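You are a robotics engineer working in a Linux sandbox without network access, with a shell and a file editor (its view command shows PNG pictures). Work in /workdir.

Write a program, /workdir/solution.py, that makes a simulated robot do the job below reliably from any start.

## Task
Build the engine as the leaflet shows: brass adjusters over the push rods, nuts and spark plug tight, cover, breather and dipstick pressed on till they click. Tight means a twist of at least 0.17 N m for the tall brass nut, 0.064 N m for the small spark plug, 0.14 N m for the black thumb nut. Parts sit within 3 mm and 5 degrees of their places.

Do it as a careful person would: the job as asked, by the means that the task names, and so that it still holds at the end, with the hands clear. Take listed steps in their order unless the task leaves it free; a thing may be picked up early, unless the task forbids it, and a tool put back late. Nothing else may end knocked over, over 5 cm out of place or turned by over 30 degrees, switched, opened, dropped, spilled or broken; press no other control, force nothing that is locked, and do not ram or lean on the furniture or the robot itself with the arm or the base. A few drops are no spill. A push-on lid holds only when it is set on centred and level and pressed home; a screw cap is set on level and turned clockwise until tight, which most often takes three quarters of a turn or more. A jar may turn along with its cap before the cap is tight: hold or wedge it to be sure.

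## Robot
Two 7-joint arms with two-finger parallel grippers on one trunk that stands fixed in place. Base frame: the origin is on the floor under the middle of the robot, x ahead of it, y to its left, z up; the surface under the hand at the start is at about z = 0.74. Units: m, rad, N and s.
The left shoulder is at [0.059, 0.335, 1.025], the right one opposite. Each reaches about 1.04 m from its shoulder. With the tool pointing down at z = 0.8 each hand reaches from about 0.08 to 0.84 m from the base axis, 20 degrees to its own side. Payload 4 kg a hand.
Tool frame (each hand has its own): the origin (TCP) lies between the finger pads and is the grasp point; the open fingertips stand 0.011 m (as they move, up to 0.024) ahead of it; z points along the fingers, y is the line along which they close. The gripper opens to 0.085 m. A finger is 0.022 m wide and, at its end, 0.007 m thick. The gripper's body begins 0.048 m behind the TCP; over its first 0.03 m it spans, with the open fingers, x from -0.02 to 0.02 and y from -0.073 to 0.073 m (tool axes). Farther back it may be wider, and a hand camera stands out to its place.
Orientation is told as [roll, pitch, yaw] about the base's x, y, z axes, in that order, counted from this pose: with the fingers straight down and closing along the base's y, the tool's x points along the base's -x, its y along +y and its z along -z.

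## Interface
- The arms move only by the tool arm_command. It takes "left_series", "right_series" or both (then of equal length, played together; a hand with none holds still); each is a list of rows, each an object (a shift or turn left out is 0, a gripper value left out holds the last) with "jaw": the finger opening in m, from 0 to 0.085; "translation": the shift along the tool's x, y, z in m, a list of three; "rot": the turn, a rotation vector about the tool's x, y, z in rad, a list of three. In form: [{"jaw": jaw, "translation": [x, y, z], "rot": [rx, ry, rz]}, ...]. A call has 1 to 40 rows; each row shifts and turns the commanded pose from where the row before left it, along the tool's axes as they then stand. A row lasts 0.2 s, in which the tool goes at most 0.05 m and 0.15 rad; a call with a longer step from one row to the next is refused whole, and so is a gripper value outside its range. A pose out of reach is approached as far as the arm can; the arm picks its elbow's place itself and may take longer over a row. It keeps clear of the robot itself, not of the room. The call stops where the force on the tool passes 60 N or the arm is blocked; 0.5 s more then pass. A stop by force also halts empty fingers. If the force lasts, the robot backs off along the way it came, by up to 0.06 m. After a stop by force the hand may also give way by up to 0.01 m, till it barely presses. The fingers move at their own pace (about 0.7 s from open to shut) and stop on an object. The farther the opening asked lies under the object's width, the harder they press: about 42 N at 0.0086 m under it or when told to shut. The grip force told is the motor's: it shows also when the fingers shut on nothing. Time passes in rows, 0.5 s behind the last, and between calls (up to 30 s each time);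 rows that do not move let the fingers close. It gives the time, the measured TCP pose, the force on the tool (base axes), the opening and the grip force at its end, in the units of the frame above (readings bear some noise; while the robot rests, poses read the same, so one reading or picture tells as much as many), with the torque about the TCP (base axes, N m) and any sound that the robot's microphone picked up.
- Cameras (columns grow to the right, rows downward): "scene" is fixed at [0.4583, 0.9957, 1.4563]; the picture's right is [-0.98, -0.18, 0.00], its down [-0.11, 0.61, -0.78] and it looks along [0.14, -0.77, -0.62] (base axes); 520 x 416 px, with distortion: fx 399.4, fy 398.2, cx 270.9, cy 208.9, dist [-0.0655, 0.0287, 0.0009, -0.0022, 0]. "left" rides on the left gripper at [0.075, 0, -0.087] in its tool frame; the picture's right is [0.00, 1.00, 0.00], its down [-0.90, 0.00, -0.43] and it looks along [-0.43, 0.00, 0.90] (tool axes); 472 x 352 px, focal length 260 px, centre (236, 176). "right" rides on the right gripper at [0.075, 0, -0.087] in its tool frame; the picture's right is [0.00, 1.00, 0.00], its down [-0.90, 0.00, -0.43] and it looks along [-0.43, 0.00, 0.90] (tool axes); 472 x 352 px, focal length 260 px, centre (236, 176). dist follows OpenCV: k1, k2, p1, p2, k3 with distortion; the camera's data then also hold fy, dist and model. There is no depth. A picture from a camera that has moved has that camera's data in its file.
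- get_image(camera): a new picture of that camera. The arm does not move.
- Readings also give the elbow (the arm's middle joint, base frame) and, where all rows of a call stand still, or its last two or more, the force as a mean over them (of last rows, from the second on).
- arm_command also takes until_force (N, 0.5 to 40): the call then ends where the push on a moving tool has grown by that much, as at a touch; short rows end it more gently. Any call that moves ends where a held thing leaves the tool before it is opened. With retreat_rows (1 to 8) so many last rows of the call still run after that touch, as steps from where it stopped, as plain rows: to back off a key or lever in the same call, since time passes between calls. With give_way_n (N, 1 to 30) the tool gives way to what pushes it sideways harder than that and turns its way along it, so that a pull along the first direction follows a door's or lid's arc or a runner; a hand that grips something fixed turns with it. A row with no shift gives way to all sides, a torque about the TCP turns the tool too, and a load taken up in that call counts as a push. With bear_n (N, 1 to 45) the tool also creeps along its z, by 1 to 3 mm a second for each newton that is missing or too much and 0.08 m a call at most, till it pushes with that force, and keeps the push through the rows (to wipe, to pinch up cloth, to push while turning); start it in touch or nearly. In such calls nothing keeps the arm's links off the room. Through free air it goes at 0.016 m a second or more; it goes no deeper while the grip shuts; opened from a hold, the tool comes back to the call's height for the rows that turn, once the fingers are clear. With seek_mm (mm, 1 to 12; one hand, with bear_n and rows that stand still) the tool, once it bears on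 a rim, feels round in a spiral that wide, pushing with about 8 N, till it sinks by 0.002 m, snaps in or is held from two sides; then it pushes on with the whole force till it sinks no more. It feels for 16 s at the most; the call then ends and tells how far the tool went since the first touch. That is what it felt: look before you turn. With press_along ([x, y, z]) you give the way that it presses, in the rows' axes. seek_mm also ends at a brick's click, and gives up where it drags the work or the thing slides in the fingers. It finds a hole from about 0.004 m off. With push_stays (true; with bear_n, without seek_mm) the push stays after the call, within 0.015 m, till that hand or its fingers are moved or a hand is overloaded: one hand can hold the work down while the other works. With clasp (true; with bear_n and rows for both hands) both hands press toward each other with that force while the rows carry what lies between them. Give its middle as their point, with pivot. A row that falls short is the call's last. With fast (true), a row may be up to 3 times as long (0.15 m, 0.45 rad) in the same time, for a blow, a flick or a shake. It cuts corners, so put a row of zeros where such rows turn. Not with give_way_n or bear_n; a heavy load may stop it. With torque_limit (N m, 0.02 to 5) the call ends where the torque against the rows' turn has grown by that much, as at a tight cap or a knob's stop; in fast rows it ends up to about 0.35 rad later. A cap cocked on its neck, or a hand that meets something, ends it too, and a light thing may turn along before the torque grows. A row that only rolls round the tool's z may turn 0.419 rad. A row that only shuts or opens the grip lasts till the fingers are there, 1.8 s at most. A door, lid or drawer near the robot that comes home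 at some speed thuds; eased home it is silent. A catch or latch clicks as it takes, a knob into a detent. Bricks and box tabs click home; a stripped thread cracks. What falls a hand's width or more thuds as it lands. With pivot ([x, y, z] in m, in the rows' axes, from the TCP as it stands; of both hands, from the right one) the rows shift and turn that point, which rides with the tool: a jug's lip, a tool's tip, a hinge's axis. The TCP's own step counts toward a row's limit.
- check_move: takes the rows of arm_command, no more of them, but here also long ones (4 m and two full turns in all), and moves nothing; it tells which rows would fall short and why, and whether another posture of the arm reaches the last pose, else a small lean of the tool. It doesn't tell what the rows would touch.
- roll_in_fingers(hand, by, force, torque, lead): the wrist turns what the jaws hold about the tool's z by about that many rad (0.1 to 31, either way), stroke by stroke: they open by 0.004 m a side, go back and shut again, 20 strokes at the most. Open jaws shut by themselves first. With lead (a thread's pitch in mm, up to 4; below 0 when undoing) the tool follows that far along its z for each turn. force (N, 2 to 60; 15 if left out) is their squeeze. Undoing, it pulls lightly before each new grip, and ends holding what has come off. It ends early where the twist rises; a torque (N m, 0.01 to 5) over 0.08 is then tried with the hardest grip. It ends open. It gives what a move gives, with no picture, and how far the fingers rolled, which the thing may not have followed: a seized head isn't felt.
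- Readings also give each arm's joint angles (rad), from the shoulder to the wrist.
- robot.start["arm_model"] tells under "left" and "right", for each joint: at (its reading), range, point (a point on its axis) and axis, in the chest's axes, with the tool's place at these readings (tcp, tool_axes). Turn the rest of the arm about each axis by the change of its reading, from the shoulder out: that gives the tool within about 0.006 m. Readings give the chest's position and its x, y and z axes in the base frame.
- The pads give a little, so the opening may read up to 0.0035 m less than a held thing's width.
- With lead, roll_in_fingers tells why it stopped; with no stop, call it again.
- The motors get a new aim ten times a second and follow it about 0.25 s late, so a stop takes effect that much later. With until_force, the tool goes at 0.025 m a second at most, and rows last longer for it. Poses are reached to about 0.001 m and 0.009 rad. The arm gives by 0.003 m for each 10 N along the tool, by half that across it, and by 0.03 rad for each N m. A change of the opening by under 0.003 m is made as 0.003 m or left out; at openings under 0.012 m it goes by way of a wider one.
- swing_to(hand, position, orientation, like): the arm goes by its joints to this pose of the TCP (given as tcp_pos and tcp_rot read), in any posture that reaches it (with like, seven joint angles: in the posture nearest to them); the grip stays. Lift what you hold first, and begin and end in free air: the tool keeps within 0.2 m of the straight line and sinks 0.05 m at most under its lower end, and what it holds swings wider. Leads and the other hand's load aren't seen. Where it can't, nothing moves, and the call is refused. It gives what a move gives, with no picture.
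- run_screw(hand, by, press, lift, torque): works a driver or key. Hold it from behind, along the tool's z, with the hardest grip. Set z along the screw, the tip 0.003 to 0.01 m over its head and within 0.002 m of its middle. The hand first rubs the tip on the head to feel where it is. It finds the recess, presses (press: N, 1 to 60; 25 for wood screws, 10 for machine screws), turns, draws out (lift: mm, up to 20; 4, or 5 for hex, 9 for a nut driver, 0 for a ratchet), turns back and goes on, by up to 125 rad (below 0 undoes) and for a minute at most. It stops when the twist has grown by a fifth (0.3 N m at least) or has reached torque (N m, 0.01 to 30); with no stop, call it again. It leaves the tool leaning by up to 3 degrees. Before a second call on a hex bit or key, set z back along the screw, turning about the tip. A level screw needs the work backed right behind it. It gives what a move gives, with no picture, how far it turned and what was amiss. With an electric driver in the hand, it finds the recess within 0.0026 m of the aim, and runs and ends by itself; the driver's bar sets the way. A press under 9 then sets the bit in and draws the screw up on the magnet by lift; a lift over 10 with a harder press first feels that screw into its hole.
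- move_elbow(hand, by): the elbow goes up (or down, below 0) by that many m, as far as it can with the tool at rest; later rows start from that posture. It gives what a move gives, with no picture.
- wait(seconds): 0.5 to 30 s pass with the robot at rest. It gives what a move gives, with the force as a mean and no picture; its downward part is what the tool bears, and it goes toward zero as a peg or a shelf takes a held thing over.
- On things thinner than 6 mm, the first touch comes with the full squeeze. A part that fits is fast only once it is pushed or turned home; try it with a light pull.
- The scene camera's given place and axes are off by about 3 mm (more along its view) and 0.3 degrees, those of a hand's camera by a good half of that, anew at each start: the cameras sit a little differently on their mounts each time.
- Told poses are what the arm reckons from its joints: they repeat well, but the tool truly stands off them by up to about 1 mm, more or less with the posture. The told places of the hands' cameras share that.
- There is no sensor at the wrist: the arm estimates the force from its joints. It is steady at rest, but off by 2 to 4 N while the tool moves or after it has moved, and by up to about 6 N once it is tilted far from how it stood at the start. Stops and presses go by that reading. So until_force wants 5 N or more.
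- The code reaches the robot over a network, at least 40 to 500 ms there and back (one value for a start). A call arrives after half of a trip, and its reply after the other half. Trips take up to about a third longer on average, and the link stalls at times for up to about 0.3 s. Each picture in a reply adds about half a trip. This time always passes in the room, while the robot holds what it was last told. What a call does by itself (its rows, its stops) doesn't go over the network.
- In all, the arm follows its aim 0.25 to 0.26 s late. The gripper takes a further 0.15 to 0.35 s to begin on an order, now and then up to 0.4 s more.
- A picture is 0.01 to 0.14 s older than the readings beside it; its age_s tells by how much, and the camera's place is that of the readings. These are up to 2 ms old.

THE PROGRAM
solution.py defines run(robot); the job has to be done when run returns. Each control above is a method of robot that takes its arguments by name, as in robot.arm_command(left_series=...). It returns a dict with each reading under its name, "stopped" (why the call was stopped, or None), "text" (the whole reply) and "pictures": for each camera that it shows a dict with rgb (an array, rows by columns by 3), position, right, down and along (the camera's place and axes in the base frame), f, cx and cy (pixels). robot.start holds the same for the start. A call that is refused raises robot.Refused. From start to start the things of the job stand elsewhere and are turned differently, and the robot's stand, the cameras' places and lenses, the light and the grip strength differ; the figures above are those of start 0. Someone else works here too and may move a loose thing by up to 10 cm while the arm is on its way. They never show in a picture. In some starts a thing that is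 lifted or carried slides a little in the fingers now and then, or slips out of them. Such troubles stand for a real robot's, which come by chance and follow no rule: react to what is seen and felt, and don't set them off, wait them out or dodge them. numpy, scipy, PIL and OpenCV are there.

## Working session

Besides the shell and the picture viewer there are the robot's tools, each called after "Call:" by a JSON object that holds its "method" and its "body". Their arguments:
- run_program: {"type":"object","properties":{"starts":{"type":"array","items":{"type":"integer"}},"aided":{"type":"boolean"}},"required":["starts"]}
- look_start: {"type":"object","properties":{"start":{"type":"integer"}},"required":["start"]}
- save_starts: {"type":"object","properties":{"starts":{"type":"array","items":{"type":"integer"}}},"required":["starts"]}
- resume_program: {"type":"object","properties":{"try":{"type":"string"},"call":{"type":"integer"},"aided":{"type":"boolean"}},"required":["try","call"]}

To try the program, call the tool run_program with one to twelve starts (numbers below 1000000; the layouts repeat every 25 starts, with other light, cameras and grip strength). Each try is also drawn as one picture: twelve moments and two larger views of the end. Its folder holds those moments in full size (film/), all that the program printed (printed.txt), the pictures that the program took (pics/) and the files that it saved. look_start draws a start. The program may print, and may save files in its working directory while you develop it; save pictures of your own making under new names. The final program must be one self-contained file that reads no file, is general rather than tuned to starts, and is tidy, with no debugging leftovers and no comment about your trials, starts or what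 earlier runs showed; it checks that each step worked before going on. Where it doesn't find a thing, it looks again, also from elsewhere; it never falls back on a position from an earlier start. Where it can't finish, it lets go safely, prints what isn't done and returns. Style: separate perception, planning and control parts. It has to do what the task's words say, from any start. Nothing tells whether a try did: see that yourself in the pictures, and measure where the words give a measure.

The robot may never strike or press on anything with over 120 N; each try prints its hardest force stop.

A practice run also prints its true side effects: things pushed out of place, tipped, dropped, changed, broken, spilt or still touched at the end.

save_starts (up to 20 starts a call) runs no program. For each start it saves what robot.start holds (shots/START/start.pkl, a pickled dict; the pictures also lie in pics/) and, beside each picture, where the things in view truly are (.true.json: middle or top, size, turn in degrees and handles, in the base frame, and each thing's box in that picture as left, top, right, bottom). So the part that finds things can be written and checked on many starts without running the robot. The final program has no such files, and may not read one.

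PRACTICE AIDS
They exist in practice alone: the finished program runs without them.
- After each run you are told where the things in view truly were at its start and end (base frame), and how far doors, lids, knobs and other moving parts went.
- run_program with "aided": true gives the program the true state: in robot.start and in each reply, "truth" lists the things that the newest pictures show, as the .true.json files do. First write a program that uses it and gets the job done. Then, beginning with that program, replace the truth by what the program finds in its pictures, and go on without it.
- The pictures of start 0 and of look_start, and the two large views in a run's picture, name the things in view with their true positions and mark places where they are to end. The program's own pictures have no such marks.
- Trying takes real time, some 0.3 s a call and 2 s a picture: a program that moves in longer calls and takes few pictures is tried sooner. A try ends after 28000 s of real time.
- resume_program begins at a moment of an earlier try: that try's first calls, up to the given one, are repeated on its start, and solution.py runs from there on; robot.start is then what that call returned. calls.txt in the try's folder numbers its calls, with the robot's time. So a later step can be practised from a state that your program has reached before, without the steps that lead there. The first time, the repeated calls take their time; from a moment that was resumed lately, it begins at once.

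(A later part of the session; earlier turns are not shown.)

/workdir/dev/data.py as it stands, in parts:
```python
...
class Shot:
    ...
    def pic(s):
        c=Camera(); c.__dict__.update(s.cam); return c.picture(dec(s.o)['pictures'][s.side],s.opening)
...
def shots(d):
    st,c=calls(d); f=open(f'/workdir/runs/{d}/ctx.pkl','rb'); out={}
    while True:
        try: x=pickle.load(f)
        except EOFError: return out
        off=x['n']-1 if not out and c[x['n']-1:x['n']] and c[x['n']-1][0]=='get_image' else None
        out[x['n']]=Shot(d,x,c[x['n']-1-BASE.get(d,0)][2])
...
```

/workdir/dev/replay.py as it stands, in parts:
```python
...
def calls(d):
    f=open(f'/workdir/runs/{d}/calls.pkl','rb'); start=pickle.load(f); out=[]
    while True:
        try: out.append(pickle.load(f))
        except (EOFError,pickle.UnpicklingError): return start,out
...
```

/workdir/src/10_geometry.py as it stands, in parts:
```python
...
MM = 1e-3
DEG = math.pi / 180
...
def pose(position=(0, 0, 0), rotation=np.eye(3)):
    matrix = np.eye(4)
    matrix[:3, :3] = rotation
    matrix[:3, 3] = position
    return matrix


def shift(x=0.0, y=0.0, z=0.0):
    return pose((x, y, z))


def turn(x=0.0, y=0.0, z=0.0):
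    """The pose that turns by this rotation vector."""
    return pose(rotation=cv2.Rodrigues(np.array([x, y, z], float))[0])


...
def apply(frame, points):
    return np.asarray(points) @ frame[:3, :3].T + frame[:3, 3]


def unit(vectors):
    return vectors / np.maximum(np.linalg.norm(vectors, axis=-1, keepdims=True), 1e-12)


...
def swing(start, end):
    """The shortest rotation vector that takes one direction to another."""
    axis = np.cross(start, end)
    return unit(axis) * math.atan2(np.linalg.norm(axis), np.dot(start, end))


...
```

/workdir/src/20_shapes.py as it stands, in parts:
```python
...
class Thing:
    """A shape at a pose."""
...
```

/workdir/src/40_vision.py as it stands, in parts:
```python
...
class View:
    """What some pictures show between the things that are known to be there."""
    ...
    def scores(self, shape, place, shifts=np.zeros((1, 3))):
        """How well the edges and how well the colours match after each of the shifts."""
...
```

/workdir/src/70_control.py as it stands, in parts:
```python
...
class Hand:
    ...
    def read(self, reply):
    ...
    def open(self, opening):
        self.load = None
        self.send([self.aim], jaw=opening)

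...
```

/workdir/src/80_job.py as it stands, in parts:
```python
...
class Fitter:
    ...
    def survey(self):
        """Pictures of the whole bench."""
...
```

```bash
cd /workdir; cat dev/build.sh dev/trace.py dev/hooks.py dev/ctxhook.py dev/data.py dev/replay.py dev/ed.py dev/t_route.py; ls runs | tail -20; nproc
```

```text
#!/bin/bash
# build.sh final | build.sh "FAST=1;LIMIT=1800;RESUME='...'"
cd /workdir; cat src/*.py > solution.py
if [ "$1" != final ]; then echo "$1" >> solution.py; cat dev/trace.py >> solution.py; fi
python3 -c "import ast;ast.parse(open('solution.py').read())"
python3 -m pyflakes solution.py 2>/dev/null | head
true


# ---------------- development trace (not part of the final program) ----------------
import pickle as _pk, time as _tm, functools as _ft, traceback as _tb, os as _os
np.set_printoptions(suppress=True, linewidth=220, precision=1)
_LOG = open(globals().get('LOGFILE', 'log.txt'), 'w'); _S = {'n': 0, 't': 0, 'truth': [], 'depth': 0, 'f': None, 't0': _tm.time()}
exec(open('/workdir/dev/truthlib.py').read())
def _log(*a): print('%4d %5.0f %s' % (_S['n'], _S['t'], ' ' * _S['depth']) + ' '.join(map(str, a)), file=_LOG, flush=True)
def _p(T): return '[%.1f %.1f %.1f]' % tuple(T[:3, 3] * 1e3)
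def _d(T): return _p(T) + '(%.1f %.1f %.1f)' % tuple(rotation_vector(T) / DEG)
def _tool(T): return _p(T) + '%d/%d' % (round(heading(T) / DEG), round(-math.degrees(math.atan2(-T[2, 0], -T[2, 2]))))
def _terr(part, P):
    tr = [t for t in _S['truth'] or [] if any(k in t['name'] and v[0] is part for k, v in SH.items())]
    if not tr: return ''
    m = apply(P, part.middle); t = min(tr, key=lambda t: np.linalg.norm(m - t['centre']))
    return 'T%s tilt %.0f/%.0f' % ((m - t['centre']) * 1e3, t['tilt'], math.degrees(math.acos(np.clip(P[2, 2], -1, 1))))
class _Rec:
    def __init__(s, r):
        s.r, s.start, s.Refused = r, r.start, getattr(r, 'Refused', Exception)
        s.f = open('calls.pkl', 'wb') if not globals().get('REPLAY') else None
        if s.f: _pk.dump(r.start, s.f)
    def __getattr__(s, name):
        def call(**k):
            _S['n'] += 1
            if not globals().get('REPLAY') and (_S['n'] > 1600 or _tm.time() - _S['t0'] > globals().get('LIMIT', 3300)): raise RuntimeError('dev cap reached')
            try: o = getattr(s.r, name)(**k)
            except s.Refused as e:
                _log('REFUSED', name, e)
                if s.f: _pk.dump((name, k, {'refused': str(e)}), s.f)
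                raise
            _S['t'] = o.get('t', _S['t']); _S['truth'] = o.get('truth', [])
            if s.f:
                oo = {**o, 'pictures': {c: {**p, 'rgb': cv2.imencode('.png', np.asarray(p['rgb']))[1]} for c, p in o.get('pictures', {}).items()}}
                _pk.dump((name, k, oo), s.f); s.f.flush()
            extra = [l[:200] for l in o['text'].split('\n') if not l.startswith(('left_', 'right_', 'chest', 't:')) and l.strip() and 'changed by as much' not in l and 'joints allow' not in l]
            for side in ('left', 'right'):
                if o.get(side + '_joint angles', [0, 1])[1] < .08 and side + '_series' in k: extra.append('%s q2 %.2f' % (side, o[side + '_joint angles'][1]))
            if name != 'get_image' and extra: _log('  !', name, extra)
            return o
        return call
def _wrap(cls, name, pre=None, post=None, deep=True):
    f = getattr(cls, name) if isinstance(cls, type) else cls[name]
    @_ft.wraps(f)
    def g(*a, **k):
        before = pre(*a, **k) if pre else None
        if isinstance(before, str): _log(name, before)
        _S['depth'] += deep
        try: r = f(*a, **k)
        except Trouble as e:
            if not getattr(e, 'logged', 0): _log('TROUBLE in', name, type(e).__name__, e); e.logged = 1
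            raise
        finally: _S['depth'] -= deep
        txt = post(r, before, *a, **k) if post else None
        if txt: _log(name, '->', txt)
        return r
    setattr(cls, name, g) if isinstance(cls, type) else cls.__setitem__(name, g)
_PARTS = {p.name: p for p in Bench.SEARCH_ORDER}
def _save(f):
    if globals().get('REPLAY'): return
    ser = lambda ts: [(t.shape.name, t.pose) for t in ts]
    _pk.dump(dict(n=_S['n'], fixed=ser(f.bench.fixed), loose=ser(f.bench.loose), left=len(f.to_do), start=_S['start'],
                  cams=[h.camera.__dict__ for h in f.hands]), open('state%d.pkl' % (len(STEPS) - len(f.to_do)), 'wb'))
def _leg(l): return l and '%s %s %s > %s %s c%.1f w%.0f p%.0f,%.0f' % (l.thing.shape.name, l.hand.side, _tool(l.take.place @ l.hold.tool), _tool(l.leave.place @ l.hold.tool), 'final' if l.final else 'aside', l.cost, l.hold.width * 1e3, (l.take.opening - l.hold.width) * 1e3, (l.leave.opening - l.hold.width) * 1e3)
exec(open('/workdir/dev/hooks.py').read())
_run = run
def run(robot):
    t0, c0 = _tm.time(), _tm.process_time()
    if globals().get('RESUME'):
        st = _pk.load(open(RESUME, 'rb')); o = robot.wait(seconds=.5); robot.start = {**st['start'], **o, 'arm_model': st['start']['arm_model']}; _S['n'] = st['n'] + 1
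        def acquainted(f):
            f.bench.fixed, f.bench.loose = ([Thing(_PARTS[n], P) for n, P in st[k]] for k in ('fixed', 'loose'))
            f.to_do = f.to_do[len(STEPS) - st['left']:]
            for h, c in zip(f.hands, st['cams']): h.camera.__dict__.update(c)
        Fitter.get_acquainted = acquainted
    _S['start'] = {k: v for k, v in robot.start.items() if k != 'pictures'}
    try: _run(_Rec(robot))
    except Exception:
        _log(_tb.format_exc()); print(_tb.format_exc()[-500:])
        if globals().get('REPLAY'): raise
    _log('END real %.0f cpu %.0f' % (_tm.time() - t0, _tm.process_time() - c0))
def _bring(f, step): _save(f); _S['f'] = f; return '===== %d %s' % (len(STEPS) - len(f.to_do), step.part.name)
_wrap(Fitter, 'bring', _bring)
_wrap(Fitter, 'get_acquainted', None, lambda r, b, f: '; '.join('%s %s' % (t.shape.name, _p(t.pose)) for t in f.bench.things()) + ' engine ' + _d(f.bench.the(CRANKCASE).pose) + ' missing ' + str([p.name for p in f.bench.missing()]))
_wrap(Fitter, 'survey', lambda f: '')
_wrap(Fitter, 'look_for', lambda f, part, near=None: part.name + str(near))
_wrap(Bench, 'search', lambda b, *a: set(b.things()), lambda r, old, b, *a: '; '.join('%s %s' % (t.shape.name, _p(t.pose)) for t in b.things() if t not in old and old), deep=False)
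_wrap(Fitter, 'choose', None, lambda r, *a: _leg(r))
_wrap(Fitter, 'pick_up', lambda f, leg, *a: _leg(leg))
_wrap(Fitter, 'set_down', lambda f, leg, grip: _d(grip.resting))
_wrap(Fitter, 'recover', lambda f, leg, *a: '', lambda r, *a: str(r))
_wrap(Fitter, 'insert', lambda *a: '')
_wrap(Fitter, 'is_in_place', None, lambda r, *a: str(r))
_wrap(Fitter, 'screw_on', lambda *a: '')
_wrap(Fitter, 'press_on', lambda *a: '')
_wrap(Fitter, 'come_over', lambda f, h, tool, *a: h.side + _tool(tool))
_wrap(Bench, 'review', lambda b, t, *a: t.pose.copy(), lambda r, old, b, t, pics, *a: (not r or gap(old, t.pose)[0] > 2e-3 or _S['f'] and t.shape is _S['f'].to_do[0].part) and '%s %s moved %s %.0fdeg score %.2f %s' % (t.shape.name, r, (t.middle - apply(old, t.shape.middle)) * 1e3, gap(old, t.pose)[1] / DEG, View(pics, b.things(t)).judge(t.shape, t.pose).score, _terr(t.shape, t.pose)))
_wrap(Bench, 'refine', lambda b, t, *a: t.pose.copy(), lambda r, old, b, t, *a: '%s %s by %s %s' % (t.shape.name, _d(t.pose), (t.pose - old)[:3, 3] * 1e3, _terr(t.shape, t.pose)))
_wrap(Bench, 'drift', None, lambda r, _, b, host, *a: '%s %s %.2fdeg' % (host.name, (r @ b.the(host).pose - b.the(host).pose)[:3, 3] * 1e3, yaw_of(r) / DEG))
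_wrap(Bench, 'sight_at', None, lambda r, _, b, part, place, *a: '%s %.2f/%.2f off %s %s' % (part.name, r.edges, r.colours, _d(inverse(place) @ r.pose), _terr(part, place)))
_wrap(globals(), 'sight_load', None, lambda r, _, pic, load: '%.2f/%.2f mid %s turn %s %s' % (r.edges, r.colours, (apply(r.pose, load.shape.middle) - load.middle) * 1e3, rotation_vector(r.pose @ inverse(load.pose)) / DEG, _terr(load.shape, pic.gripper.pose @ r.pose)))
_wrap(Hand, 'close_on', None, lambda r, _, h, part, hold, tool: 'w %.1f off %s' % (h.opening * 1e3, _d(inverse(tool) @ h.pose)))
_wrap(Hand, 'ease_in', lambda h, mouth, bottom, push: 'mouth %s bottom %.1f' % (_tool(mouth), bottom * 1e3), lambda r, _, h, mouth, bottom, push: 'at %s rel bottom %.1f %s' % ((h.pose - mouth)[:2, 3] * 1e3, (h.height - bottom) * 1e3, _terr(h.load.shape, h.pose @ h.load.pose)))
_wrap(Hand, '_feel_for_hole', lambda h, centre, *a: 'first %s' % ((h.pose - centre)[:3, 3] * 1e3))
_wrap(Hand, '_tap', None, lambda r, _, h, centre, spot, rim: '%s z-rim %.1f' % ((h.pose - centre)[:2, 3] * 1e3, (h.height - rim) * 1e3))
_wrap(Hand, 'screw', None, lambda r, _, h, *a: '%s %s' % (r, _p(h.pose)))
def _pic(r, _, h):
    if h.load: 
        e = _terr(h.load.shape, r.gripper.pose @ h.load.pose)
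        return e and 'held w%.1f %s' % (h.opening * 1e3, e)
_wrap(Hand, 'picture', None, _pic)
if globals().get('FAST'):
    _so = Fitter.screw_on
    Fitter.screw_on = lambda f, thing, step: _so(f, thing, step) if thing.shape is THUMB_NUT else None
    _fa = Fitter.fasten
    def _fasten(f, thing, step):
        P = thing.pose; _fa(f, thing, step)
        if thing.shape in (NUT, SPARK_PLUG): thing.pose = P
    Fitter.fasten = _fasten
if not globals().get('REPLAY'): exec(open('/workdir/dev/ctxhook.py').read())
import sys as _sys
_CTX = open(globals().get('CTXFILE', 'ctx.pkl'), 'wb')
_pic0 = Hand.picture
def _ctx_picture(h):
    r = _pic0(h); f = _S['f']; fr = _sys._getframe(1); names = []
    while fr: names.append(fr.f_code.co_name); fr = fr.f_back
    ser = lambda ts: [(t.shape.name, t.pose.copy()) for t in ts]
    _pk.dump(dict(n=_S['n'], side=h.side, opening=h.opening, cam=dict(h.camera.__dict__), stack=[n for n in names if hasattr(Fitter, n)], step=f and len(STEPS) - len(f.to_do),
                  load=h.load and ser([h.load])[0], fixed=f and ser(f.bench.fixed), loose=f and ser(f.bench.loose)), _CTX); _CTX.flush()
    return r
Hand.picture = _ctx_picture
"""dataset of the pictures in traced runs, rebuilt with the current src"""
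exec(open('/workdir/dev/replay.py').read()); loadsrc(globals()); exec(open('/workdir/dev/truthlib.py').read())
np.set_printoptions(suppress=True,precision=1,linewidth=200)
PARTS={p.name:p for p in Bench.SEARCH_ORDER}
class Shot:
    def __init__(s,d,x,o):
        s.d=d; s.__dict__.update(x); s.o=o; s.truth=o.get('truth') or []
        T=lambda l:[Thing(PARTS[n],P) for n,P in l or []]
        s.fixed,s.loose=T(s.fixed),T(s.loose); s.load=s.load and T([s.load])[0]; s.part=STEPS[s.step].part if s.step is not None else None
    @cached_property
    def pic(s):
        c=Camera(); c.__dict__.update(s.cam); return c.picture(dec(s.o)['pictures'][s.side],s.opening)
    def bench(s):
        b=Bench(); b.fixed,b.loose=list(s.fixed),list(s.loose); return b
    def true(s,part,near):
        tr=[t for t in s.truth if any(k in t['name'] and v[0] is part for k,v in SH.items())]
        return min(tr,key=lambda t:np.linalg.norm(near-t['centre']),default=None)
def shots(d):
    st,c=calls(d); f=open(f'/workdir/runs/{d}/ctx.pkl','rb'); out={}
    while True:
        try: x=pickle.load(f)
        except EOFError: return out
        off=x['n']-1 if not out and c[x['n']-1:x['n']] and c[x['n']-1][0]=='get_image' else None
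        out[x['n']]=Shot(d,x,c[x['n']-1-BASE.get(d,0)][2])
BASE={}
"""replay(run_dir, stop=n): runs the run's own solution.py against its recorded replies; returns globals"""
import sys,pickle,cv2,numpy as np
sys.path.insert(0,'/workdir/dev')
from tools import *
def calls(d):
    f=open(f'/workdir/runs/{d}/calls.pkl','rb'); start=pickle.load(f); out=[]
    while True:
        try: out.append(pickle.load(f))
        except (EOFError,pickle.UnpicklingError): return start,out
def dec(o): return {**o,'pictures':{c:{**p,'rgb':cv2.imdecode(p['rgb'],1)} for c,p in o.get('pictures',{}).items()}}
class Stop(BaseException): pass
class Player:
    class Refused(Exception): pass
    def __init__(s,d,stop): s.start,s.c=calls(d); s.i=0; s.stop=stop
    def __getattr__(s,name):
        def call(**k):
            if s.i>=min(s.stop,len(s.c)): raise Stop()
            n,kk,o=s.c[s.i]; s.i+=1; assert n==name,(s.i,n,name)
            if 'refused' in o: raise s.Refused(o['refused'])
            return dec(o)
        return call
def replay(d,stop,hook=None,src=None):
    """runs the run's own program (or src) against the record up to call `stop`; returns its globals"""
    text=src or open(f'/workdir/runs/{d}/solution.py').read()
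    g={'REPLAY':True,'LOGFILE':'/tmp/replay.log','__name__':'sol'}; import types; m=types.ModuleType('sol'); sys.modules['sol']=m; m.__dict__.update(g); g=m.__dict__
    exec(compile(text,'sol','exec'),g)
    if hook: hook(g)
    try: g['run'](Player(d,stop))
    except Stop: pass
    return g
import glob
def sub(n,a,b):
    f,=glob.glob(f'/workdir/src/{n}_*.py'); s=open(f).read(); assert s.count(a)==1,(f,a,s.count(a)); open(f,'w').write(s.replace(a,b))
def between(n,a,b,new):
    """replaces from the start of a up to (not including) b"""
    f,=glob.glob(f'/workdir/src/{n}_*.py'); s=open(f).read(); assert s.count(a)==1,(f,a,s.count(a)); i=s.index(a); j=s.index(b,i+len(a)) if b else len(s); open(f,'w').write(s[:i]+new+s[j:])
exec(open('/workdir/dev/t_plan.py').read().split("if __name__")[0])
PARTS={p.name:p for p in Bench.SEARCH_ORDER}
def desc(T): return '%d/%d'%(heading(T)/DEG,np.degrees(np.arctan2(-T[2,0],-T[2,2]))*-1)
for s in map(int,sys.argv[1:]):
    r=R(); r.start=survey(s)[0]; f=Fitter(r); B=f.bench; t0=time.time(); out=[]
    for n,P in pickle.load(open(f'/tmp/bench{s}.pkl','rb')): (B.fixed if PARTS[n] in B.FIXTURES else B.loose).append(Thing(PARTS[n],P))
    for step in STEPS:
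        goal=raised(B.seat(step),step.travel); txt=step.part.name.split()[-1][:4]+':'
        for k in range(4):
            try: leg=f.choose(step.part,raised(goal,step.drop))
            except Trouble as e: txt+='NONE'; B.loose.remove(f.loose(step.part)[0]); break
            txt+='%s%s(%s>%s c%.1f p%d,%d)'%('' if leg.thing.shape is step.part else '!'+leg.thing.shape.name,leg.hand.side[0],desc(leg.take.place@leg.hold.tool),desc(leg.leave.place@leg.hold.tool),leg.cost,round((leg.take.opening-leg.hold.width)*1e3),round((leg.leave.opening-leg.hold.width)*1e3))
            if leg.final: B.loose.remove(leg.thing); break
            leg.thing.pose=leg.leave.resting
        th=Thing(step.part,goal); room=Room(B.things()); B.fixed.append(th)
        try:
            if step.torque: h,T,o=screwing_grip(th,B.seat(step),room,f.hands); txt+=' s%s%s z%.0f'%(h.side[0],desc(T),(T[2,3]-fingertip(o-.01)-goal[2,3])*1e3)
            elif step.travel: h,T=pressing_pose(th,room,f.hands); txt+=' p%s%s'%(h.side[0],desc(T))
        except Trouble as e: txt+=' FAIL '+str(e)
        th.pose=B.seat(step); out.append(txt)
    print(s,'%.0fs'%(time.time()-t0),' '.join(out),flush=True)
031_start25
032_start25
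033_start100
033_start101
033_start102
033_start103
033_start104
033_start105
033_start106
033_start107
033_start108
033_start109
033_start110
033_start111
034_start25
035_start0
035_start102
035_start104
035_start106
036_start106
2
```

```bash
cd /workdir; cat dev/truthlib.py dev/tools.py | cut -c1-220; grep -n "sight_load\|TROUBLE\|=====" runs/035_start102/log.txt | cut -c1-170 | head -90
```

```text
SH={'follower':(FOLLOWER,0),'base gasket':(BASE_GASKET,7),'head gasket':(HEAD_GASKET,7),'barrel':(BARREL,7),'cylinder head':(HEAD,7),'brass nut':(NUT,0),'plug':(SPARK_PLUG,0),'push rod':(PUSH_ROD,0),'rocker assembly':(RO
def true_things(lists):
    T={}
    for l in lists:
        for t in l or []:
            if not any(k[0]==t['name'] and np.linalg.norm(np.subtract(k[1],t['centre']))<.004 for k in T): T[(t['name'],tuple(t['centre']))]=t
    out=[]
    for t in T.values():
        k=[k for k in SH if k in t['name']]
        if not k: continue
        s,dx=SH[k[0]]
        if t['tilt']>45: P=shift(*t['centre'])@turn(z=t['yaw']*DEG)@turn(y=-90*DEG)@shift(*-s.middle)
        else: P=shift(*t['centre'][:2],t['foot_top_z'][0])@turn(z=(t['yaw']+90)*DEG)@shift(x=dx*MM)
        out.append((k[0],s,P))
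    return out
def survey(s):
    st,v=pickle.load(open(f'/workdir/runs/033_start{s}/survey.pkl','rb'))
    return st,v,true_things([o['truth'] for o in v]+[st['truth']])
import sys,glob,pickle; sys.path.insert(0,'/workdir/dev')
from vis import sheet, load, loadpng, plane
def loadsrc(g,upto='99'):
    exec(compile(''.join(open(f).read() for f in sorted(glob.glob('/workdir/src/*.py')) if f.split('/')[-1][:2]<=upto),'src','exec'),g)
import numpy as np,cv2
def overlay(pic,items,scale=3,pad=12,box=None,gamma=1.):
    pts=[pic.outline(s,T)[1] for s,T in items]
    a=np.vstack(pts)
    if box is None:
        if len(a)==0: a=np.array([[0,0],pic.size])
        x0,y0=np.maximum(a.min(0)-pad,0).astype(int); x1,y1=np.minimum(a.max(0)+pad,pic.size).astype(int)
    else: x0,y0,x1,y1=box
    im=(255*(pic.rgb[y0:y1,x0:x1]/255)**(1/gamma)).astype(np.uint8)
    if scale>50: scale=scale/max(im.shape[:2])
    im=cv2.resize(im,None,fx=scale,fy=scale,interpolation=cv2.INTER_CUBIC)
    for k,p in enumerate(pts):
        for u,v in p: cv2.circle(im,(int(((u-x0+.5)*scale-.5)*16),int(((v-y0+.5)*scale-.5)*16)),16,[(255,0,255),(0,255,255),(255,255,0)][k%3],-1,cv2.LINE_AA,4)
    return im
4:  30   125 bring ===== 0 cam follower
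13:  42   154   sight_load -> 0.66/1.00 mid [-2.4 -0.  -0.7] turn [-0. -8. -0.] T[-1.  -1.2 -0.6] tilt 0/8
16:  44   158   sight_load -> 0.57/1.00 mid [-0.1 -0.  -0.1] turn [-0.  0. -0.] T[-1.3 -0.3 -0.3] tilt 8/0
61: 130   321     TROUBLE in _feel_for_hole Trouble the cam follower finds no way in
74: 148   358   sight_load -> 0.48/1.00 mid [-0.1 -0.  -0. ] turn [0. 0. 0.] T[ 0.7  0.5 -0.4] tilt 1/0
77: 150   362   sight_load -> 0.55/1.00 mid [-0.5 -0.  -0.2] turn [ 0.  -0.1  0. ] T[-0.   0.1 -0.6] tilt 0/0
85: 157   373 bring ===== 1 cam follower
94: 168   394   sight_load -> 0.52/1.00 mid [-0.1  0.   0. ] turn [-0.  0.  0.] T[ 0.5 -0.2  0.2] tilt 0/0
97: 170   399   sight_load -> 0.46/1.00 mid [0. 0. 0.] turn [-0.   0.1  0. ] T[ 0.3 -0.4  0.4] tilt 0/0
105: 177   411 bring ===== 2 base gasket
114: 189   440   sight_load -> 0.73/1.00 mid [-0.1  0.  -0.7] turn [ 0.  -0.1  0. ] T[-0.5 -0.1 -0. ] tilt 0/0
117: 191   444   sight_load -> 0.77/1.00 mid [ 0.   0.1 -0.2] turn [-0.   0.1  0. ] T[-0.3 -0.4  0.8] tilt 0/0
125: 199   467 bring ===== 3 barrel
134: 210   490   sight_load -> 0.75/0.83 mid [ 0.2  0.1 -0.5] turn [-0.  -0.2  0. ] T[ 0.1  0.5 -0.1] tilt 0/0
137: 212   497   sight_load -> 0.76/1.00 mid [-0.  0. -0.] turn [-0.  -0.2  0. ] T[0.  0.1 0.5] tilt 0/0
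145: 221   524 bring ===== 4 head gasket
154: 232   545   sight_load -> 0.81/1.00 mid [ 0.2 -0.1 -0.7] turn [0. 0. 0.] T[-0.7  0.5  0.8] tilt 0/0
157: 234   550   sight_load -> 0.81/1.00 mid [0.1 0.  0. ] turn [-0.   0.1 -0. ] T[0.3 0.3 0.9] tilt 0/0
165: 241   564 bring ===== 5 cylinder head
174: 252   586   sight_load -> 0.62/1.00 mid [ 0.3 -0.  -0.5] turn [0.  0.1 0. ] T[-0.2  0.4  0.4] tilt 0/0
177: 254   592   sight_load -> 0.62/1.00 mid [ 0.1 -0.  -0.1] turn [-0.   0.1  0. ] T[0.6 0.2 0.5] tilt 0/0
185: 262   609 bring ===== 6 brass nut
195: 273   638   sight_load -> 0.59/1.00 mid [-0.2 -0.  -0.3] turn [-0. -0. -0.] T[-0.2  1.   0.2] tilt 90/90
198: 275   643   sight_load -> 0.76/1.00 mid [-0.   0.  -0.5] turn [-0.  0. -0.] T[0.3 0.6 1.2] tilt 0/0
206: 283   655 bring ===== 7 brass nut
215: 295   686   sight_load -> 0.50/0.98 mid [ 0.2 -0.  -0.2] turn [ 0.   0.1 -0. ] T[ 0.3 -0.6 -0.3] tilt 90/90
218: 297   692   sight_load -> 0.64/1.00 mid [ 0.1 -0.  -0.1] turn [0.  0.1 0. ] T[ 0.2 -0.5  1.1] tilt 1/0
226: 305   704 bring ===== 8 brass nut
235: 316   729   sight_load -> 0.51/0.33 mid [ 0.  -0.  -0.3] turn [-0.  0. -0.] T[-0.9 -0.  -0.6] tilt 90/90
238: 318   734   sight_load -> 0.64/1.00 mid [ 0.2 -0.  -0.1] turn [-0.   0.1 -0. ] T[-0.   0.2  1.1] tilt 0/0
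246: 326   747 bring ===== 9 brass nut
255: 337   770   sight_load -> 0.47/0.78 mid [-0.1  0.  -0.4] turn [0. 0. 0.] T[-0.5  0.3  0.4] tilt 90/90
265: 354   820   sight_load -> 0.59/1.00 mid [-0.1  0.  -0.6] turn [-0.  0.  0.] T[ 0.1 -0.3  0.4] tilt 90/90
268: 356   825   sight_load -> 0.75/1.00 mid [-0.1  0.  -0.4] turn [-0.  0.  0.] T[-0.2  1.2  0.1] tilt 0/0
276: 364   837 bring ===== 10 spark plug
285: 376   866   sight_load -> 0.50/0.45 mid [-0.1  0.   0. ] turn [ 0. -0.  0.] T[ 0.7 -0.1 -0.1] tilt 1/0
288: 378   870   sight_load -> 0.42/0.41 mid [-0. -0.  0.] turn [0. 0. 0.] T[ 0.6  0.1 -0.4] tilt 0/0
296: 387   885 bring ===== 11 push rod
306: 398   906   sight_load -> 0.41/1.00 mid [ 0.   0.2 -0.1] turn [-0.   0.3 -0. ] T[ 1.   0.7 -0.4] tilt 0/0
309: 400   912   sight_load -> 0.55/0.96 mid [-12.2   0.1 -10.8] turn [ -0.1 -20.1  -0.1] T[-14.4  -0.8   3.2] tilt 0/20
311: 402   914   sight_load -> 0.48/1.00 mid [0. 0. 0.] turn [-0. -0. -0.] T[-15.2  -0.2  -1.6] tilt 20/0
356: 488  1079     TROUBLE in _feel_for_hole Trouble the push rod finds no way in
360: 491  1092    TROUBLE in set_down Trouble the right arm fell short: out of reach
```

```bash
cd /workdir; grep -n "sight_load\|TROUBLE\|=====\|!\|held" runs/035_start0/log.txt | cut -c1-170 | head -110
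```

```text
4:  30   121 bring ===== 0 cam follower
12:  40   144   picture -> held w11.8 T[-0.1 -0.4 -0. ] tilt 0/0
13:  42   147   picture -> held w11.8 T[0.5 0.1 0.3] tilt 0/0
14:  42   147   sight_load -> 0.35/1.00 mid [-0.  0. -0.] turn [-0. -0. -0.] T[0.4 0.1 0.3] tilt 0/0
16:  44   151   picture -> held w11.8 T[-0.1  0.3 -0.6] tilt 0/0
17:  44   151   sight_load -> 0.37/1.00 mid [-0.7 -0.  -0.3] turn [-0.  -0.1 -0. ] T[-0.8  0.4 -0.6] tilt 0/0
21:  48   157   picture -> held w11.8 T[-0.3 -0.3 -0.4] tilt 0/0
25:  51   160 bring ===== 1 cam follower
32:  60   176   picture -> held w11.8 T[0.5 0.8 0.2] tilt 0/0
33:  62   179   picture -> held w11.8 T[0.7 0.1 0.4] tilt 0/0
34:  62   179   sight_load -> 0.58/1.00 mid [-0.5 -0.  -0.4] turn [ 0. -0.  0.] T[0.2 0.1 0.7] tilt 0/0
36:  64   183   picture -> held w11.8 T[0.2 0.  0.5] tilt 0/0
37:  64   183   sight_load -> 0.49/1.00 mid [-0. -0.  0.] turn [0. 0. 0.] T[0.2 0.  0.5] tilt 0/0
41:  68   190   picture -> held w11.8 T[0.5 0.4 0.7] tilt 0/0
45:  71   193 bring ===== 2 base gasket
52:  81   217   picture -> held w8.9 T[ 0.2  0.1 -0.2] tilt 0/0
53:  83   220   picture -> held w8.9 T[0.3 0.1 0.3] tilt 0/0
54:  83   220   sight_load -> 0.71/1.00 mid [ 0.8  0.  -0.6] turn [ 0.  -0.1  0. ] T[ 0.4 -0.8  0.9] tilt 0/0
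56:  85   224   picture -> held w8.9 T[0.1 0.2 0.7] tilt 0/0
57:  85   224   sight_load -> 0.76/1.00 mid [ 0.1  0.1 -0.1] turn [-0.  -0.1 -0. ] T[0.  0.1 0.8] tilt 0/0
61:  90   241   picture -> held w8.9 T[ 0.4 -0.1  0.9] tilt 0/0
65:  93   245 bring ===== 3 barrel
72: 102   262   picture -> held w14.8 T[-0.3 -0.1 -0. ] tilt 0/0
73: 104   264   picture -> held w14.8 T[ 0.2 -0.3  0.3] tilt 0/0
74: 104   264   sight_load -> 0.66/0.88 mid [ 0.4  0.1 -0.4] turn [-0.  -0.2  0. ] T[0.3 0.1 0.7] tilt 0/0
76: 106   271   picture -> held w14.8 T[0.6 0.1 4.6] tilt 0/0
77: 106   271   sight_load -> 0.74/1.00 mid [-0.   0.1  3.6] turn [ 0.  -0.2 -0. ] T[0.5 0.2 1. ] tilt 0/0
78: 108   272   picture -> held w14.8 T[-0.4  0.1  0.7] tilt 0/0
79: 108   272   sight_load -> 0.75/1.00 mid [-0.  0. -0.] turn [ 0. -0. -0.] T[-0.4  0.1  0.7] tilt 0/0
83: 115   296   picture -> held w14.8 T[-0.1  0.1  1. ] tilt 0/0
87: 118   300 bring ===== 4 head gasket
94: 127   316   picture -> held w8.9 T[-0.3  1.  -0.1] tilt 0/0
95: 129   318   picture -> held w8.9 T[ 0.2 -0.1 -0.4] tilt 0/0
96: 129   318   sight_load -> 0.80/1.00 mid [ 0.7 -0.  -0.5] turn [ 0.  -0.2  0. ] T[ 0.2 -0.8  0. ] tilt 0/0
98: 131   323   picture -> held w8.9 T[ 0.3 -0.8  0.7] tilt 1/0
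99: 131   323   sight_load -> 0.81/1.00 mid [-0.  0.  0.] turn [-0.  -0.1 -0. ] T[ 0.3 -0.8  0.7] tilt 1/0
103: 135   332   picture -> held w8.9 T[ 0.7 -0.6  1. ] tilt 0/0
107: 138   336 bring ===== 5 cylinder head
114: 147   353   picture -> held w48.1 T[ 0.5  0.3 -0.2] tilt 0/0
115: 149   355   picture -> held w48.1 T[0.8 0.6 0.4] tilt 0/0
116: 149   355   sight_load -> 0.57/1.00 mid [ 0.7 -0.   0.1] turn [ 0.   0.2 -0. ] T[0.2 0.1 0.3] tilt 0/0
118: 151   361   picture -> held w48.1 T[ 0.2  0.2 -0.3] tilt 1/0
119: 151   361   sight_load -> 0.57/0.99 mid [ 0.1 -0.  -0.1] turn [0.  0.1 0. ] T[ 0.2  0.2 -0.2] tilt 1/0
123: 156   373   picture -> held w48.1 T[-0.4  0.   0.7] tilt 0/0
127: 159   378 bring ===== 6 brass nut
134: 169   406   picture -> held w21.8 T[ 0.  -0.5 -0.1] tilt 90/90
135: 171   408   picture -> held w21.8 T[ 0.3  0.2 -0.2] tilt 90/90
136: 171   408   sight_load -> 0.53/1.00 mid [-0.1  0.  -0.4] turn [-0. -0. -0.] T[0.3 0.1 0.2] tilt 90/90
138: 172   410     ! arm_command ['heard: thud', 'stopped in row 7 (right hand): the held thing left the tool; the commanded pose is now the measured one']
139: 172   410   TROUBLE in insert Slipped the brass nut slipped out
153: 187   451   picture -> held w21.8 T[ 0.4 -0.8 -0.3] tilt 90/90
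154: 189   453   picture -> held w21.8 T[ 0.4 -0.  -0.3] tilt 90/90
155: 189   453   sight_load -> 0.47/1.00 mid [-0.5 -0.  -0.6] turn [ 0. -0. -0.] T[ 0.5 -0.1  0.5] tilt 90/90
157: 191   458   picture -> held w21.8 T[-0.2  0.8 -0.4] tilt 0/0
158: 191   458   sight_load -> 0.62/1.00 mid [ 0.1 -0.  -0.1] turn [0. 0. 0.] T[-0.2  0.9 -0.3] tilt 0/0
162: 195   464   picture -> held w21.8 T[ 0.2  0.3 -0.8] tilt 0/0
166: 198   468 bring ===== 7 brass nut
173: 208   494   picture -> held w21.8 T[-0.3  0.3 -0. ] tilt 90/90
174: 210   497   picture -> held w21.8 T[-0.3  0.1 -0.5] tilt 90/90
175: 210   497   sight_load -> 0.55/0.54 mid [-0.2 -0.  -0.7] turn [ 0. -0. -0.] T[-0.2  0.2  0.1] tilt 90/90
177: 211   500     ! arm_command ['heard: thud', 'stopped in row 11 (right hand): the held thing left the tool; the commanded pose is now the measured one']
178: 211   500   TROUBLE in insert Slipped the brass nut slipped out
189: 221   529   TROUBLE in pick_up Moved the brass nut has been moved
200: 228   556   TROUBLE in pick_up Moved the brass nut has been moved
212: 235   582   TROUBLE in pick_up Moved the brass nut has been moved
226: 247   616   picture -> held w21.8 T[ 0.2  0.3 -0.2] tilt 90/90
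227: 249   619   picture -> held w21.8 T[-0.1  0.3 -1.1] tilt 90/90
228: 249   619   sight_load -> 0.49/1.00 mid [-0.2  0.  -0.7] turn [-0.  0. -0.] T[-0.   0.4 -0.4] tilt 90/90
230: 251   623   picture -> held w21.8 T[ 0.3 -0.   0.1] tilt 0/0
231: 251   623   sight_load -> 0.67/1.00 mid [ 0.1 -0.  -0.3] turn [0.  0.1 0. ] T[ 0.3 -0.2  0.3] tilt 0/0
235: 256   630   picture -> held w21.8 T[-0.  -0.5  0.1] tilt 0/0
239: 259   634 bring ===== 8 brass nut
246: 268   660    TROUBLE in close_on Trouble the fingers did not close on the brass nut as they should
273: 292   752   picture -> held w21.8 T[ 0.2 -0.3 -0. ] tilt 90/90
274: 294   754   picture -> held w21.8 T[-0.3 -0.2 -0.5] tilt 90/90
275: 294   754   sight_load -> 0.62/0.92 mid [-0.1 -0.  -0.4] turn [-0.   0.1  0. ] T[-0.6 -0.3 -0.1] tilt 90/90
281: 303   777   TROUBLE in pick_up Moved the brass nut has been moved
300: 320   838   picture -> held w21.8 T[-0.   0.5 -0. ] tilt 90/90
301: 322   840   picture -> held w21.8 T[-0.  -0.1 -0.3] tilt 90/90
302: 322   840   sight_load -> 0.59/0.99 mid [-0.2  0.  -0.4] turn [0.  0.1 0. ] T[-0.1  0.   0.1] tilt 90/90
304: 324   844   picture -> held w21.8 T[ 0.6 -0.4 -0.4] tilt 0/0
305: 324   844   sight_load -> 0.72/1.00 mid [ 0.  -0.  -0.4] turn [0. 0. 0.] T[ 0.6 -0.7 -0.1] tilt 0/0
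309: 329   852   picture -> held w21.8 T[-0.1 -0.6  0.4] tilt 0/0
313: 332   856 bring ===== 9 brass nut
320: 341   875   picture -> held w34.0 T[ 0.4 -0.1  0.1] tilt 90/90
328: 357   921   picture -> held w21.8 T[-0.7  1.1  0.2] tilt 90/90
329: 359   924   picture -> held w21.8 T[-0.9  0.9 -0.4] tilt 90/90
330: 359   924   sight_load -> 0.51/1.00 mid [-0.3 -0.  -0.6] turn [ 0. -0. -0.] T[-0.8  0.9  0.3] tilt 90/90
332: 361   928   picture -> held w21.8 T[ 0.3  0.6 -0.3] tilt 0/0
333: 361   928   sight_load -> 0.63/1.00 mid [ 0.  -0.  -0.2] turn [0. 0. 0.] T[ 0.3  0.7 -0.2] tilt 0/0
337: 365   933   picture -> held w21.8 T[-0.   0.2 -0.6] tilt 0/0
341: 368   937 bring ===== 10 spark plug
349: 378   963   picture -> held w11.8 T[-0.3 -0.2 -0.1] tilt 1/0
350: 380   965   picture -> held w11.8 T[ 0.4 -0.2  0.1] tilt 1/0
351: 380   965   sight_load -> 0.59/0.64 mid [-0.4  0.  -0.1] turn [0. 0. 0.] T[ 0.1 -0.1  0.1] tilt 1/0
353: 382   970   picture -> held w11.5 T[ 0.4 -0.4  0.1] tilt 0/0
354: 382   970   sight_load -> 0.55/0.66 mid [-0.3 -0.  -0.1] turn [ 0. -0.  0.] T[ 0.2 -0.7  0.2] tilt 0/0
366: 402  1002   picture -> held w11.5 T[-0.7 -0.5 -0.3] tilt 0/0
370: 405  1006 bring ===== 11 push rod
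378: 414  1024   picture -> held w5.9 T[-3.6 -4.7  0.1] tilt 0/0
379: 416  1026   picture -> held w5.9 T[-3.6 -4.7 -0.2] tilt 0/0
380: 416  1026   sight_load -> 0.70/1.00 mid [-12.2  -0.1  -9.8] turn [  0.1 -20.2   0.1] T[-11.5 -18.    2.2] tilt 0/20
382: 418  1032   picture -> held w5.9 T[-20.2   0.7  -5.3] tilt 21/0
383: 418  1032   sight_load -> 0.57/1.00 mid [-0.1  0.  -0.1] turn [ 0. -0.  0.] T[-20.3   0.7  -5.3] tilt 21/0
428: 503  1180     TROUBLE in _feel_for_hole Trouble the push rod finds no way in
```

```bash
cd /workdir; cat > /tmp/t1.py <<'EOF'
exec(open('/workdir/dev/data.py').read())
for s in (100,103,107):
    st,v,T=survey(s); print(s,[(k,(P[:3,3]*1e3).round().astype(int).tolist()) for k,sh,P in T if k in('follower','plug','push rod','dipstick')])
st,c=calls('036_start106') if os.path.exists('/workdir/runs/036_start106/calls.pkl') else (None,[])
for n,k,o in c:
    if n=='check_move': print(o.keys(),o['text'][:400])
EOF
sed -i '1i import os' /tmp/t1.py; python3 /tmp/t1.py; ls runs/036_start106; cut -c1-420 runs/036_start106/printed.txt | head -30
```

```text
100 [('follower', [645, -145, 740]), ('push rod', [700, -241, 745]), ('push rod', [700, -283, 745]), ('plug', [700, -199, 747]), ('dipstick', [592, -112, 749]), ('follower', [632, -7, 746])]
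103 [('follower', [696, 21, 740]), ('push rod', [700, -241, 745]), ('follower', [583, -114, 740]), ('push rod', [700, -283, 745]), ('plug', [700, -199, 747])]
107 [('follower', [804, -272, 740]), ('push rod', [700, -241, 745]), ('follower', [523, -248, 740]), ('push rod', [700, -283, 745]), ('plug', [700, -199, 747])]
calls.txt
film
film.png
pics
printed.txt
solution.py
({'stopped': None, 't': 8.6}, []) [-1.07  0.53 -0.51  1.27  0.25  1.4   1.1 ] [-1.08  0.52 -0.53  1.28  0.26  1.41  1.09] (np.float64(0.0005000000000000654), np.float64(0.0030000062464868357)) [0.1551, -0.5161, 1.39]
({'stopped': None, 't': 13.5}, []) [-1.08  0.53 -0.53  1.26  0.26  1.41  1.1 ] [-1.08  0.52 -0.53  1.28  0.26  1.41  1.09] (np.float64(0.0003605551275463648), np.float64(0.0034617222553568762)) [0.1552, 0.519, 1.3881]
0.97 [0.02] ({'stopped': None, 'every row is in reach': ''}, ['every row is in reach'])
0.99 [0.01] every row is in reach
1.01 [0.] every row is in reach
1.03 [-0.01] ({'stopped': None, 'left hand would fall short': 'row 1 (row 1: joint 4 at its end (1 is at the shoulder); short by 0.009 m and 0.0 rad; no clear posture reaches the last pose from here; it does with the tool turned by [-0.122, -0.227, 0.0] rad about the base axes)'}, ['left hand would fall short: row 1 (row 1: joint 4 at its end (1 is at the shoulder); short by 0.009 m and 0.0 rad; no clear posture reac
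[-0.53  0.91 -1.17  1.77 -0.34  0.55  1.57] [-0.2   0.62 -0.51  1.81 -1.07  0.87  2.14]
20.8 [0.3389, -0.505, 1.2872]
({'stopped': None, 't': 22.5}, []) [0.319, -0.4572, 1.331] [-0.43  0.77 -0.91  1.78 -0.73  0.67  1.89] (np.float64(0.0021283796653792523), np.float64(0.005301694248591153))
({'stopped': None, 't': 24.7, 'right hand out of reach, approached as far as the arm can': 'row 1'}, ['right hand out of reach, approached as far as the arm can: row 1']) [0.2909, -0.3479, 1.3761] [-0.06  0.59 -0.28  1.79 -1.16  0.98  2.2 ] (np.float64(0.0015588457268120154), np.float64(0.0060409791799740705))
({'stopped': None, 't': 25.6, 'right hand out of reach, approached as far as the arm can': 'row 1'}, ['right hand out of reach, approached as far as the arm can: row 1']) [0.2908, -0.3491, 1.376] [-0.06  0.59 -0.28  1.79 -1.16  0.98  2.2 ] (np.float64(0.0015427248620541701), np.float64(0.005301694248591153))
[-0.07  0.59 -0.3   1.8  -1.17  0.97  2.21]
```

```bash
cd /workdir; cat > dev/t_load.py <<'EOF'
exec(open('/workdir/dev/data.py').read())
def carries(d):
    S=shots(d); cur=None
    for n,s in S.items():
        if s.load and s.stack[0]=='pick_up' and cur is None or s.load and 'pick_up' in s.stack and (cur is None): cur=s
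        elif s.load and 'insert' in s.stack and s.stack[0]=='check_load' and cur is not None: yield cur,s; cur=None
        elif not s.load: cur=None
def pivot(load):
    pts=apply(load.pose,load.shape.skin); m=(np.abs(pts[:,0])<.011)&(pts[:,2]<.024)&(pts[:,2]>-.015); return pts[m].mean(0)*[1,0,1]
def slides(load,downs,piv):
    out=[]
    for down in downs:
        lever=load.middle-piv; axis=swing(unit(lever),down); full=np.linalg.norm(axis)
        count=int(min(full,25*DEG)/(3*DEG)) if np.linalg.norm(np.cross(lever,down))>3*MM else 0
        for k in range(count+1): out.append((k*3,shift(*piv)@turn(*unit(axis)*k*3*DEG)@shift(*-piv)@load.pose,unit(down*[1,0,1])))
    return out
def best(pic,load,downs):
    v=View([pic]); tool=pic.gripper.pose; res=[]; ds=np.arange(0,11)*MM
    for ang,P,d in slides(load,downs,pivot(load)):
        sh=np.concatenate([(ds[:,None]*d+np.cross(d,[0,1,0])*a)@tool[:3,:3].T for a in (0,-.6*MM,.6*MM)])
        e,c=v.scores(load.shape,tool@P,sh); t=(e+.5*c).reshape(3,-1).max(0)
        res+=[(t[i],ang,i) for i in range(len(ds))]
    nom=max(r[0] for r in res if r[1]==0 and r[2]<=0); b=max(res); return nom,b
if __name__=='__main__':
  for d in sys.argv[1:]:
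    for a,b in carries(d):
        load=a.load; downs=[-a.pic.gripper.pose[2,:3],-b.pic.gripper.pose[2,:3]]
        txt=''
        for up in (0,2,4,7):
            L=Thing(load.shape,shift(*-unit(downs[1]*[1,0,1])*up*MM)@load.pose)
            nom,(t,ang,i)=best(b.pic,L,downs); txt+=' | %.2f +%.2f %2d° %2dmm'%(nom,t-nom,ang,i)
        print(d[4:],b.n,'%-13s'%load.shape.name,txt)
EOF
time python3 dev/t_load.py 034_start25 035_start0 035_start102 035_start104
```

```text
start25 41 cam follower   | 1.13 +0.02  0°  3mm | 1.12 +0.02  0°  5mm | 1.10 +0.04  0°  7mm | 1.07 +0.07  0° 10mm
start25 59 cam follower   | 1.04 +0.00  0°  0mm | 1.02 +0.02  0°  1mm | 0.82 +0.22  0°  3mm | 0.76 +0.29  0°  6mm
start25 78 base gasket    | 1.25 +0.00  0°  0mm | 1.05 +0.20  0°  2mm | 0.88 +0.37  0°  4mm | 0.68 +0.58  0°  7mm
start25 102 barrel         | 1.24 +0.00  0°  0mm | 0.94 +0.31  0°  2mm | 0.74 +0.51  0°  4mm | 0.62 +0.63  0°  7mm
start25 123 head gasket    | 1.32 +0.00  0°  0mm | 1.17 +0.15  0°  2mm | 0.97 +0.35  0°  4mm | 0.71 +0.62  0°  7mm
start25 141 cylinder head  | 1.08 +0.00  0°  0mm | 0.93 +0.14  0°  2mm | 0.77 +0.30  0°  5mm | 0.67 +0.37  0°  7mm
start25 161 brass nut      | 1.12 +0.02 18°  1mm | 0.89 +0.24  0°  3mm | 0.72 +0.41  0°  5mm | 0.61 +0.53  0°  8mm
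start25 191 brass nut      | 1.16 +0.00  0°  0mm | 1.03 +0.13  0°  2mm | 0.74 +0.42  0°  4mm | 0.58 +0.58  0°  7mm
start25 242 brass nut      | 1.23 +0.05 18°  2mm | 1.20 +0.06 18°  2mm | 1.11 +0.13 18°  1mm | 0.92 +0.31 18°  1mm
start25 288 brass nut      | 1.24 +0.03  6°  1mm | 1.23 +0.02  6°  1mm | 1.21 +0.03  0°  4mm | 1.11 +0.13  0°  7mm
start25 317 spark plug     | 0.72 +0.02  0°  1mm | 0.71 +0.02  0°  3mm | 0.60 +0.13  0°  5mm | 0.56 +0.18  0°  8mm
start0 44 cam follower   | 0.83 +0.00  0°  0mm | 0.85 +0.00  0°  0mm | 0.88 +0.00  0°  0mm | 0.89 +0.00  0°  0mm
start0 64 cam follower   | 0.98 +0.00  0°  0mm | 1.00 +0.00  0°  0mm | 0.89 +0.12  0°  2mm | 0.76 +0.25  0°  5mm
start0 85 base gasket    | 1.24 +0.00  0°  0mm | 1.06 +0.18  0°  2mm | 0.81 +0.44  0°  4mm | 0.70 +0.55  0°  7mm
start0 106 barrel         | 0.76 +0.48  0°  3mm | 0.63 +0.62  0°  5mm | 0.56 +0.67  0°  7mm | 0.50 +0.75  0° 10mm
start0 131 head gasket    | 1.29 +0.00  0°  0mm | 1.14 +0.15  0°  2mm | 0.90 +0.39  0°  4mm | 0.69 +0.61  0°  7mm
start0 151 cylinder head  | 1.04 +0.00  0°  0mm | 0.89 +0.14  0°  2mm | 0.71 +0.34  0°  4mm | 0.62 +0.41  0°  7mm
start0 191 brass nut      | 1.11 +0.01 21°  3mm | 0.97 +0.14  0°  2mm | 0.72 +0.39  0°  4mm | 0.60 +0.51  0°  7mm
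start0 251 brass nut      | 1.15 +0.02 21°  2mm | 0.99 +0.16  0°  3mm | 0.72 +0.43  0°  5mm | 0.65 +0.50  0°  8mm
start0 324 brass nut      | 1.22 +0.03 18°  2mm | 1.21 +0.05  6°  0mm | 1.14 +0.10 18°  1mm | 0.97 +0.25  0°  7mm
start0 361 brass nut      | 1.13 +0.03 24°  3mm | 1.03 +0.11 18°  2mm | 0.77 +0.36  0°  4mm | 0.61 +0.52  0°  7mm
start0 382 spark plug     | 0.88 +0.00  0°  0mm | 0.87 +0.02  0°  2mm | 0.85 +0.04  0°  4mm | 0.76 +0.13  0°  7mm
start0 418 push rod       | 0.86 +0.24 12°  3mm | 0.89 +0.21 12°  0mm | 0.91 +0.19 12°  2mm | 0.92 +0.19 12°  6mm
start102 44 cam follower   | 1.02 +0.03  0°  9mm | 1.01 +0.04  0°  9mm | 0.97 +0.07  0° 10mm | 0.91 +0.13  0° 10mm
start102 150 cam follower   | 1.04 +0.00  0°  0mm | 1.04 +0.00  0°  1mm | 1.02 +0.03  0°  3mm | 0.98 +0.07  0°  6mm
start102 170 cam follower   | 0.96 +0.00  0°  1mm | 0.92 +0.05  0°  3mm | 0.81 +0.15  0°  5mm | 0.72 +0.24  0°  8mm
start102 191 base gasket    | 1.23 +0.00  0°  0mm | 1.14 +0.12  0°  1mm | 0.99 +0.26  0°  3mm | 0.80 +0.46  0°  6mm
start102 212 barrel         | 1.25 +0.00  0°  0mm | 1.13 +0.13  0°  2mm | 0.93 +0.31  0°  4mm | 0.69 +0.55  0°  7mm
start102 234 head gasket    | 1.30 +0.00  0°  0mm | 1.20 +0.10  0°  1mm | 0.98 +0.33  0°  4mm | 0.81 +0.50  0°  7mm
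start102 254 cylinder head  | 1.11 +0.00  0°  0mm | 0.99 +0.12  0°  2mm | 0.77 +0.34  0°  4mm | 0.66 +0.45  0°  7mm
start102 275 brass nut      | 1.25 +0.02 12°  1mm | 1.24 +0.02  9°  0mm | 1.17 +0.08  9°  0mm | 0.99 +0.26  0°  6mm
start102 297 brass nut      | 1.14 +0.00  0°  0mm | 1.10 +0.04  0°  1mm | 0.87 +0.27  0°  3mm | 0.61 +0.53  0°  6mm
start102 318 brass nut      | 1.15 +0.00  0°  0mm | 1.10 +0.04  0°  3mm | 0.84 +0.30  0°  5mm | 0.64 +0.50  0°  8mm
start102 356 brass nut      | 1.26 +0.01 12°  1mm | 1.25 +0.02 12°  1mm | 1.19 +0.07  9°  0mm | 1.04 +0.22  0°  7mm
start102 378 spark plug     | 0.68 +0.03  0°  5mm | 0.64 +0.07  0°  7mm | 0.57 +0.14  0°  9mm | 0.57 +0.15  0°  8mm
start102 400 push rod       | 0.81 +0.00  0°  3mm | 0.82 +0.00  0°  1mm | 0.82 +0.01  0°  2mm | 0.84 +0.00  0°  0mm
start104 42 cam follower   | 1.03 +0.01  0°  2mm | 1.02 +0.03  0°  4mm | 1.02 +0.03  0°  6mm | 1.00 +0.04  0°  9mm
start104 67 cam follower   | 0.87 +0.00  0°  0mm | 0.88 +0.01  0°  1mm | 0.88 +0.01  0°  3mm | 0.79 +0.10  0°  6mm
start104 90 base gasket    | 1.25 +0.00  0°  0mm | 1.03 +0.21  0°  2mm | 0.94 +0.31  0°  4mm | 0.79 +0.46  0°  7mm
start104 111 barrel         | 1.26 +0.00  0°  0mm | 1.07 +0.19  0°  2mm | 0.90 +0.36  0°  4mm | 0.61 +0.65  0°  7mm
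start104 133 head gasket    | 1.31 +0.00  0°  0mm | 1.10 +0.20  0°  2mm | 0.93 +0.38  0°  4mm | 0.74 +0.57  0°  7mm
start104 153 cylinder head  | 1.10 +0.00  0°  0mm | 0.95 +0.15  0°  2mm | 0.76 +0.34  0°  4mm | 0.65 +0.45  0°  7mm
start104 173 brass nut      | 1.05 +0.02  3°  0mm | 0.60 +0.42  3°  3mm | 0.45 +0.57  3°  5mm | 0.37 +0.65  3°  8mm
start104 195 brass nut      | 1.18 +0.00  0°  0mm | 1.06 +0.11  0°  2mm | 0.78 +0.40  0°  4mm | 0.59 +0.58  0°  7mm
start104 217 brass nut      | 1.25 +0.02 12°  1mm | 1.23 +0.04  9°  0mm | 1.16 +0.10 15°  1mm | 0.96 +0.29  0°  7mm
start104 307 brass nut      | 1.06 +0.00  0°  0mm | 0.93 +0.12  0°  1mm | 0.60 +0.45  0°  3mm | 0.55 +0.49  0°  6mm
start104 329 spark plug     | 0.78 +0.08  0°  9mm | 0.78 +0.08  0°  9mm | 0.77 +0.08  0° 10mm | 0.75 +0.05  0° 10mm
start104 351 push rod       | 0.74 +0.32 15°  9mm | 0.74 +0.31 15° 10mm | 0.72 +0.45  6°  8mm | 0.62 +0.40 15° 10mm
start104 469 push rod       | 0.65 +0.47 18°  1mm | 0.63 +0.49 18°  2mm | 0.52 +0.69  6°  0mm | 0.58 +0.54 18°  7mm
real	0m7.494s
user	0m7.255s
sys	0m0.407s
```

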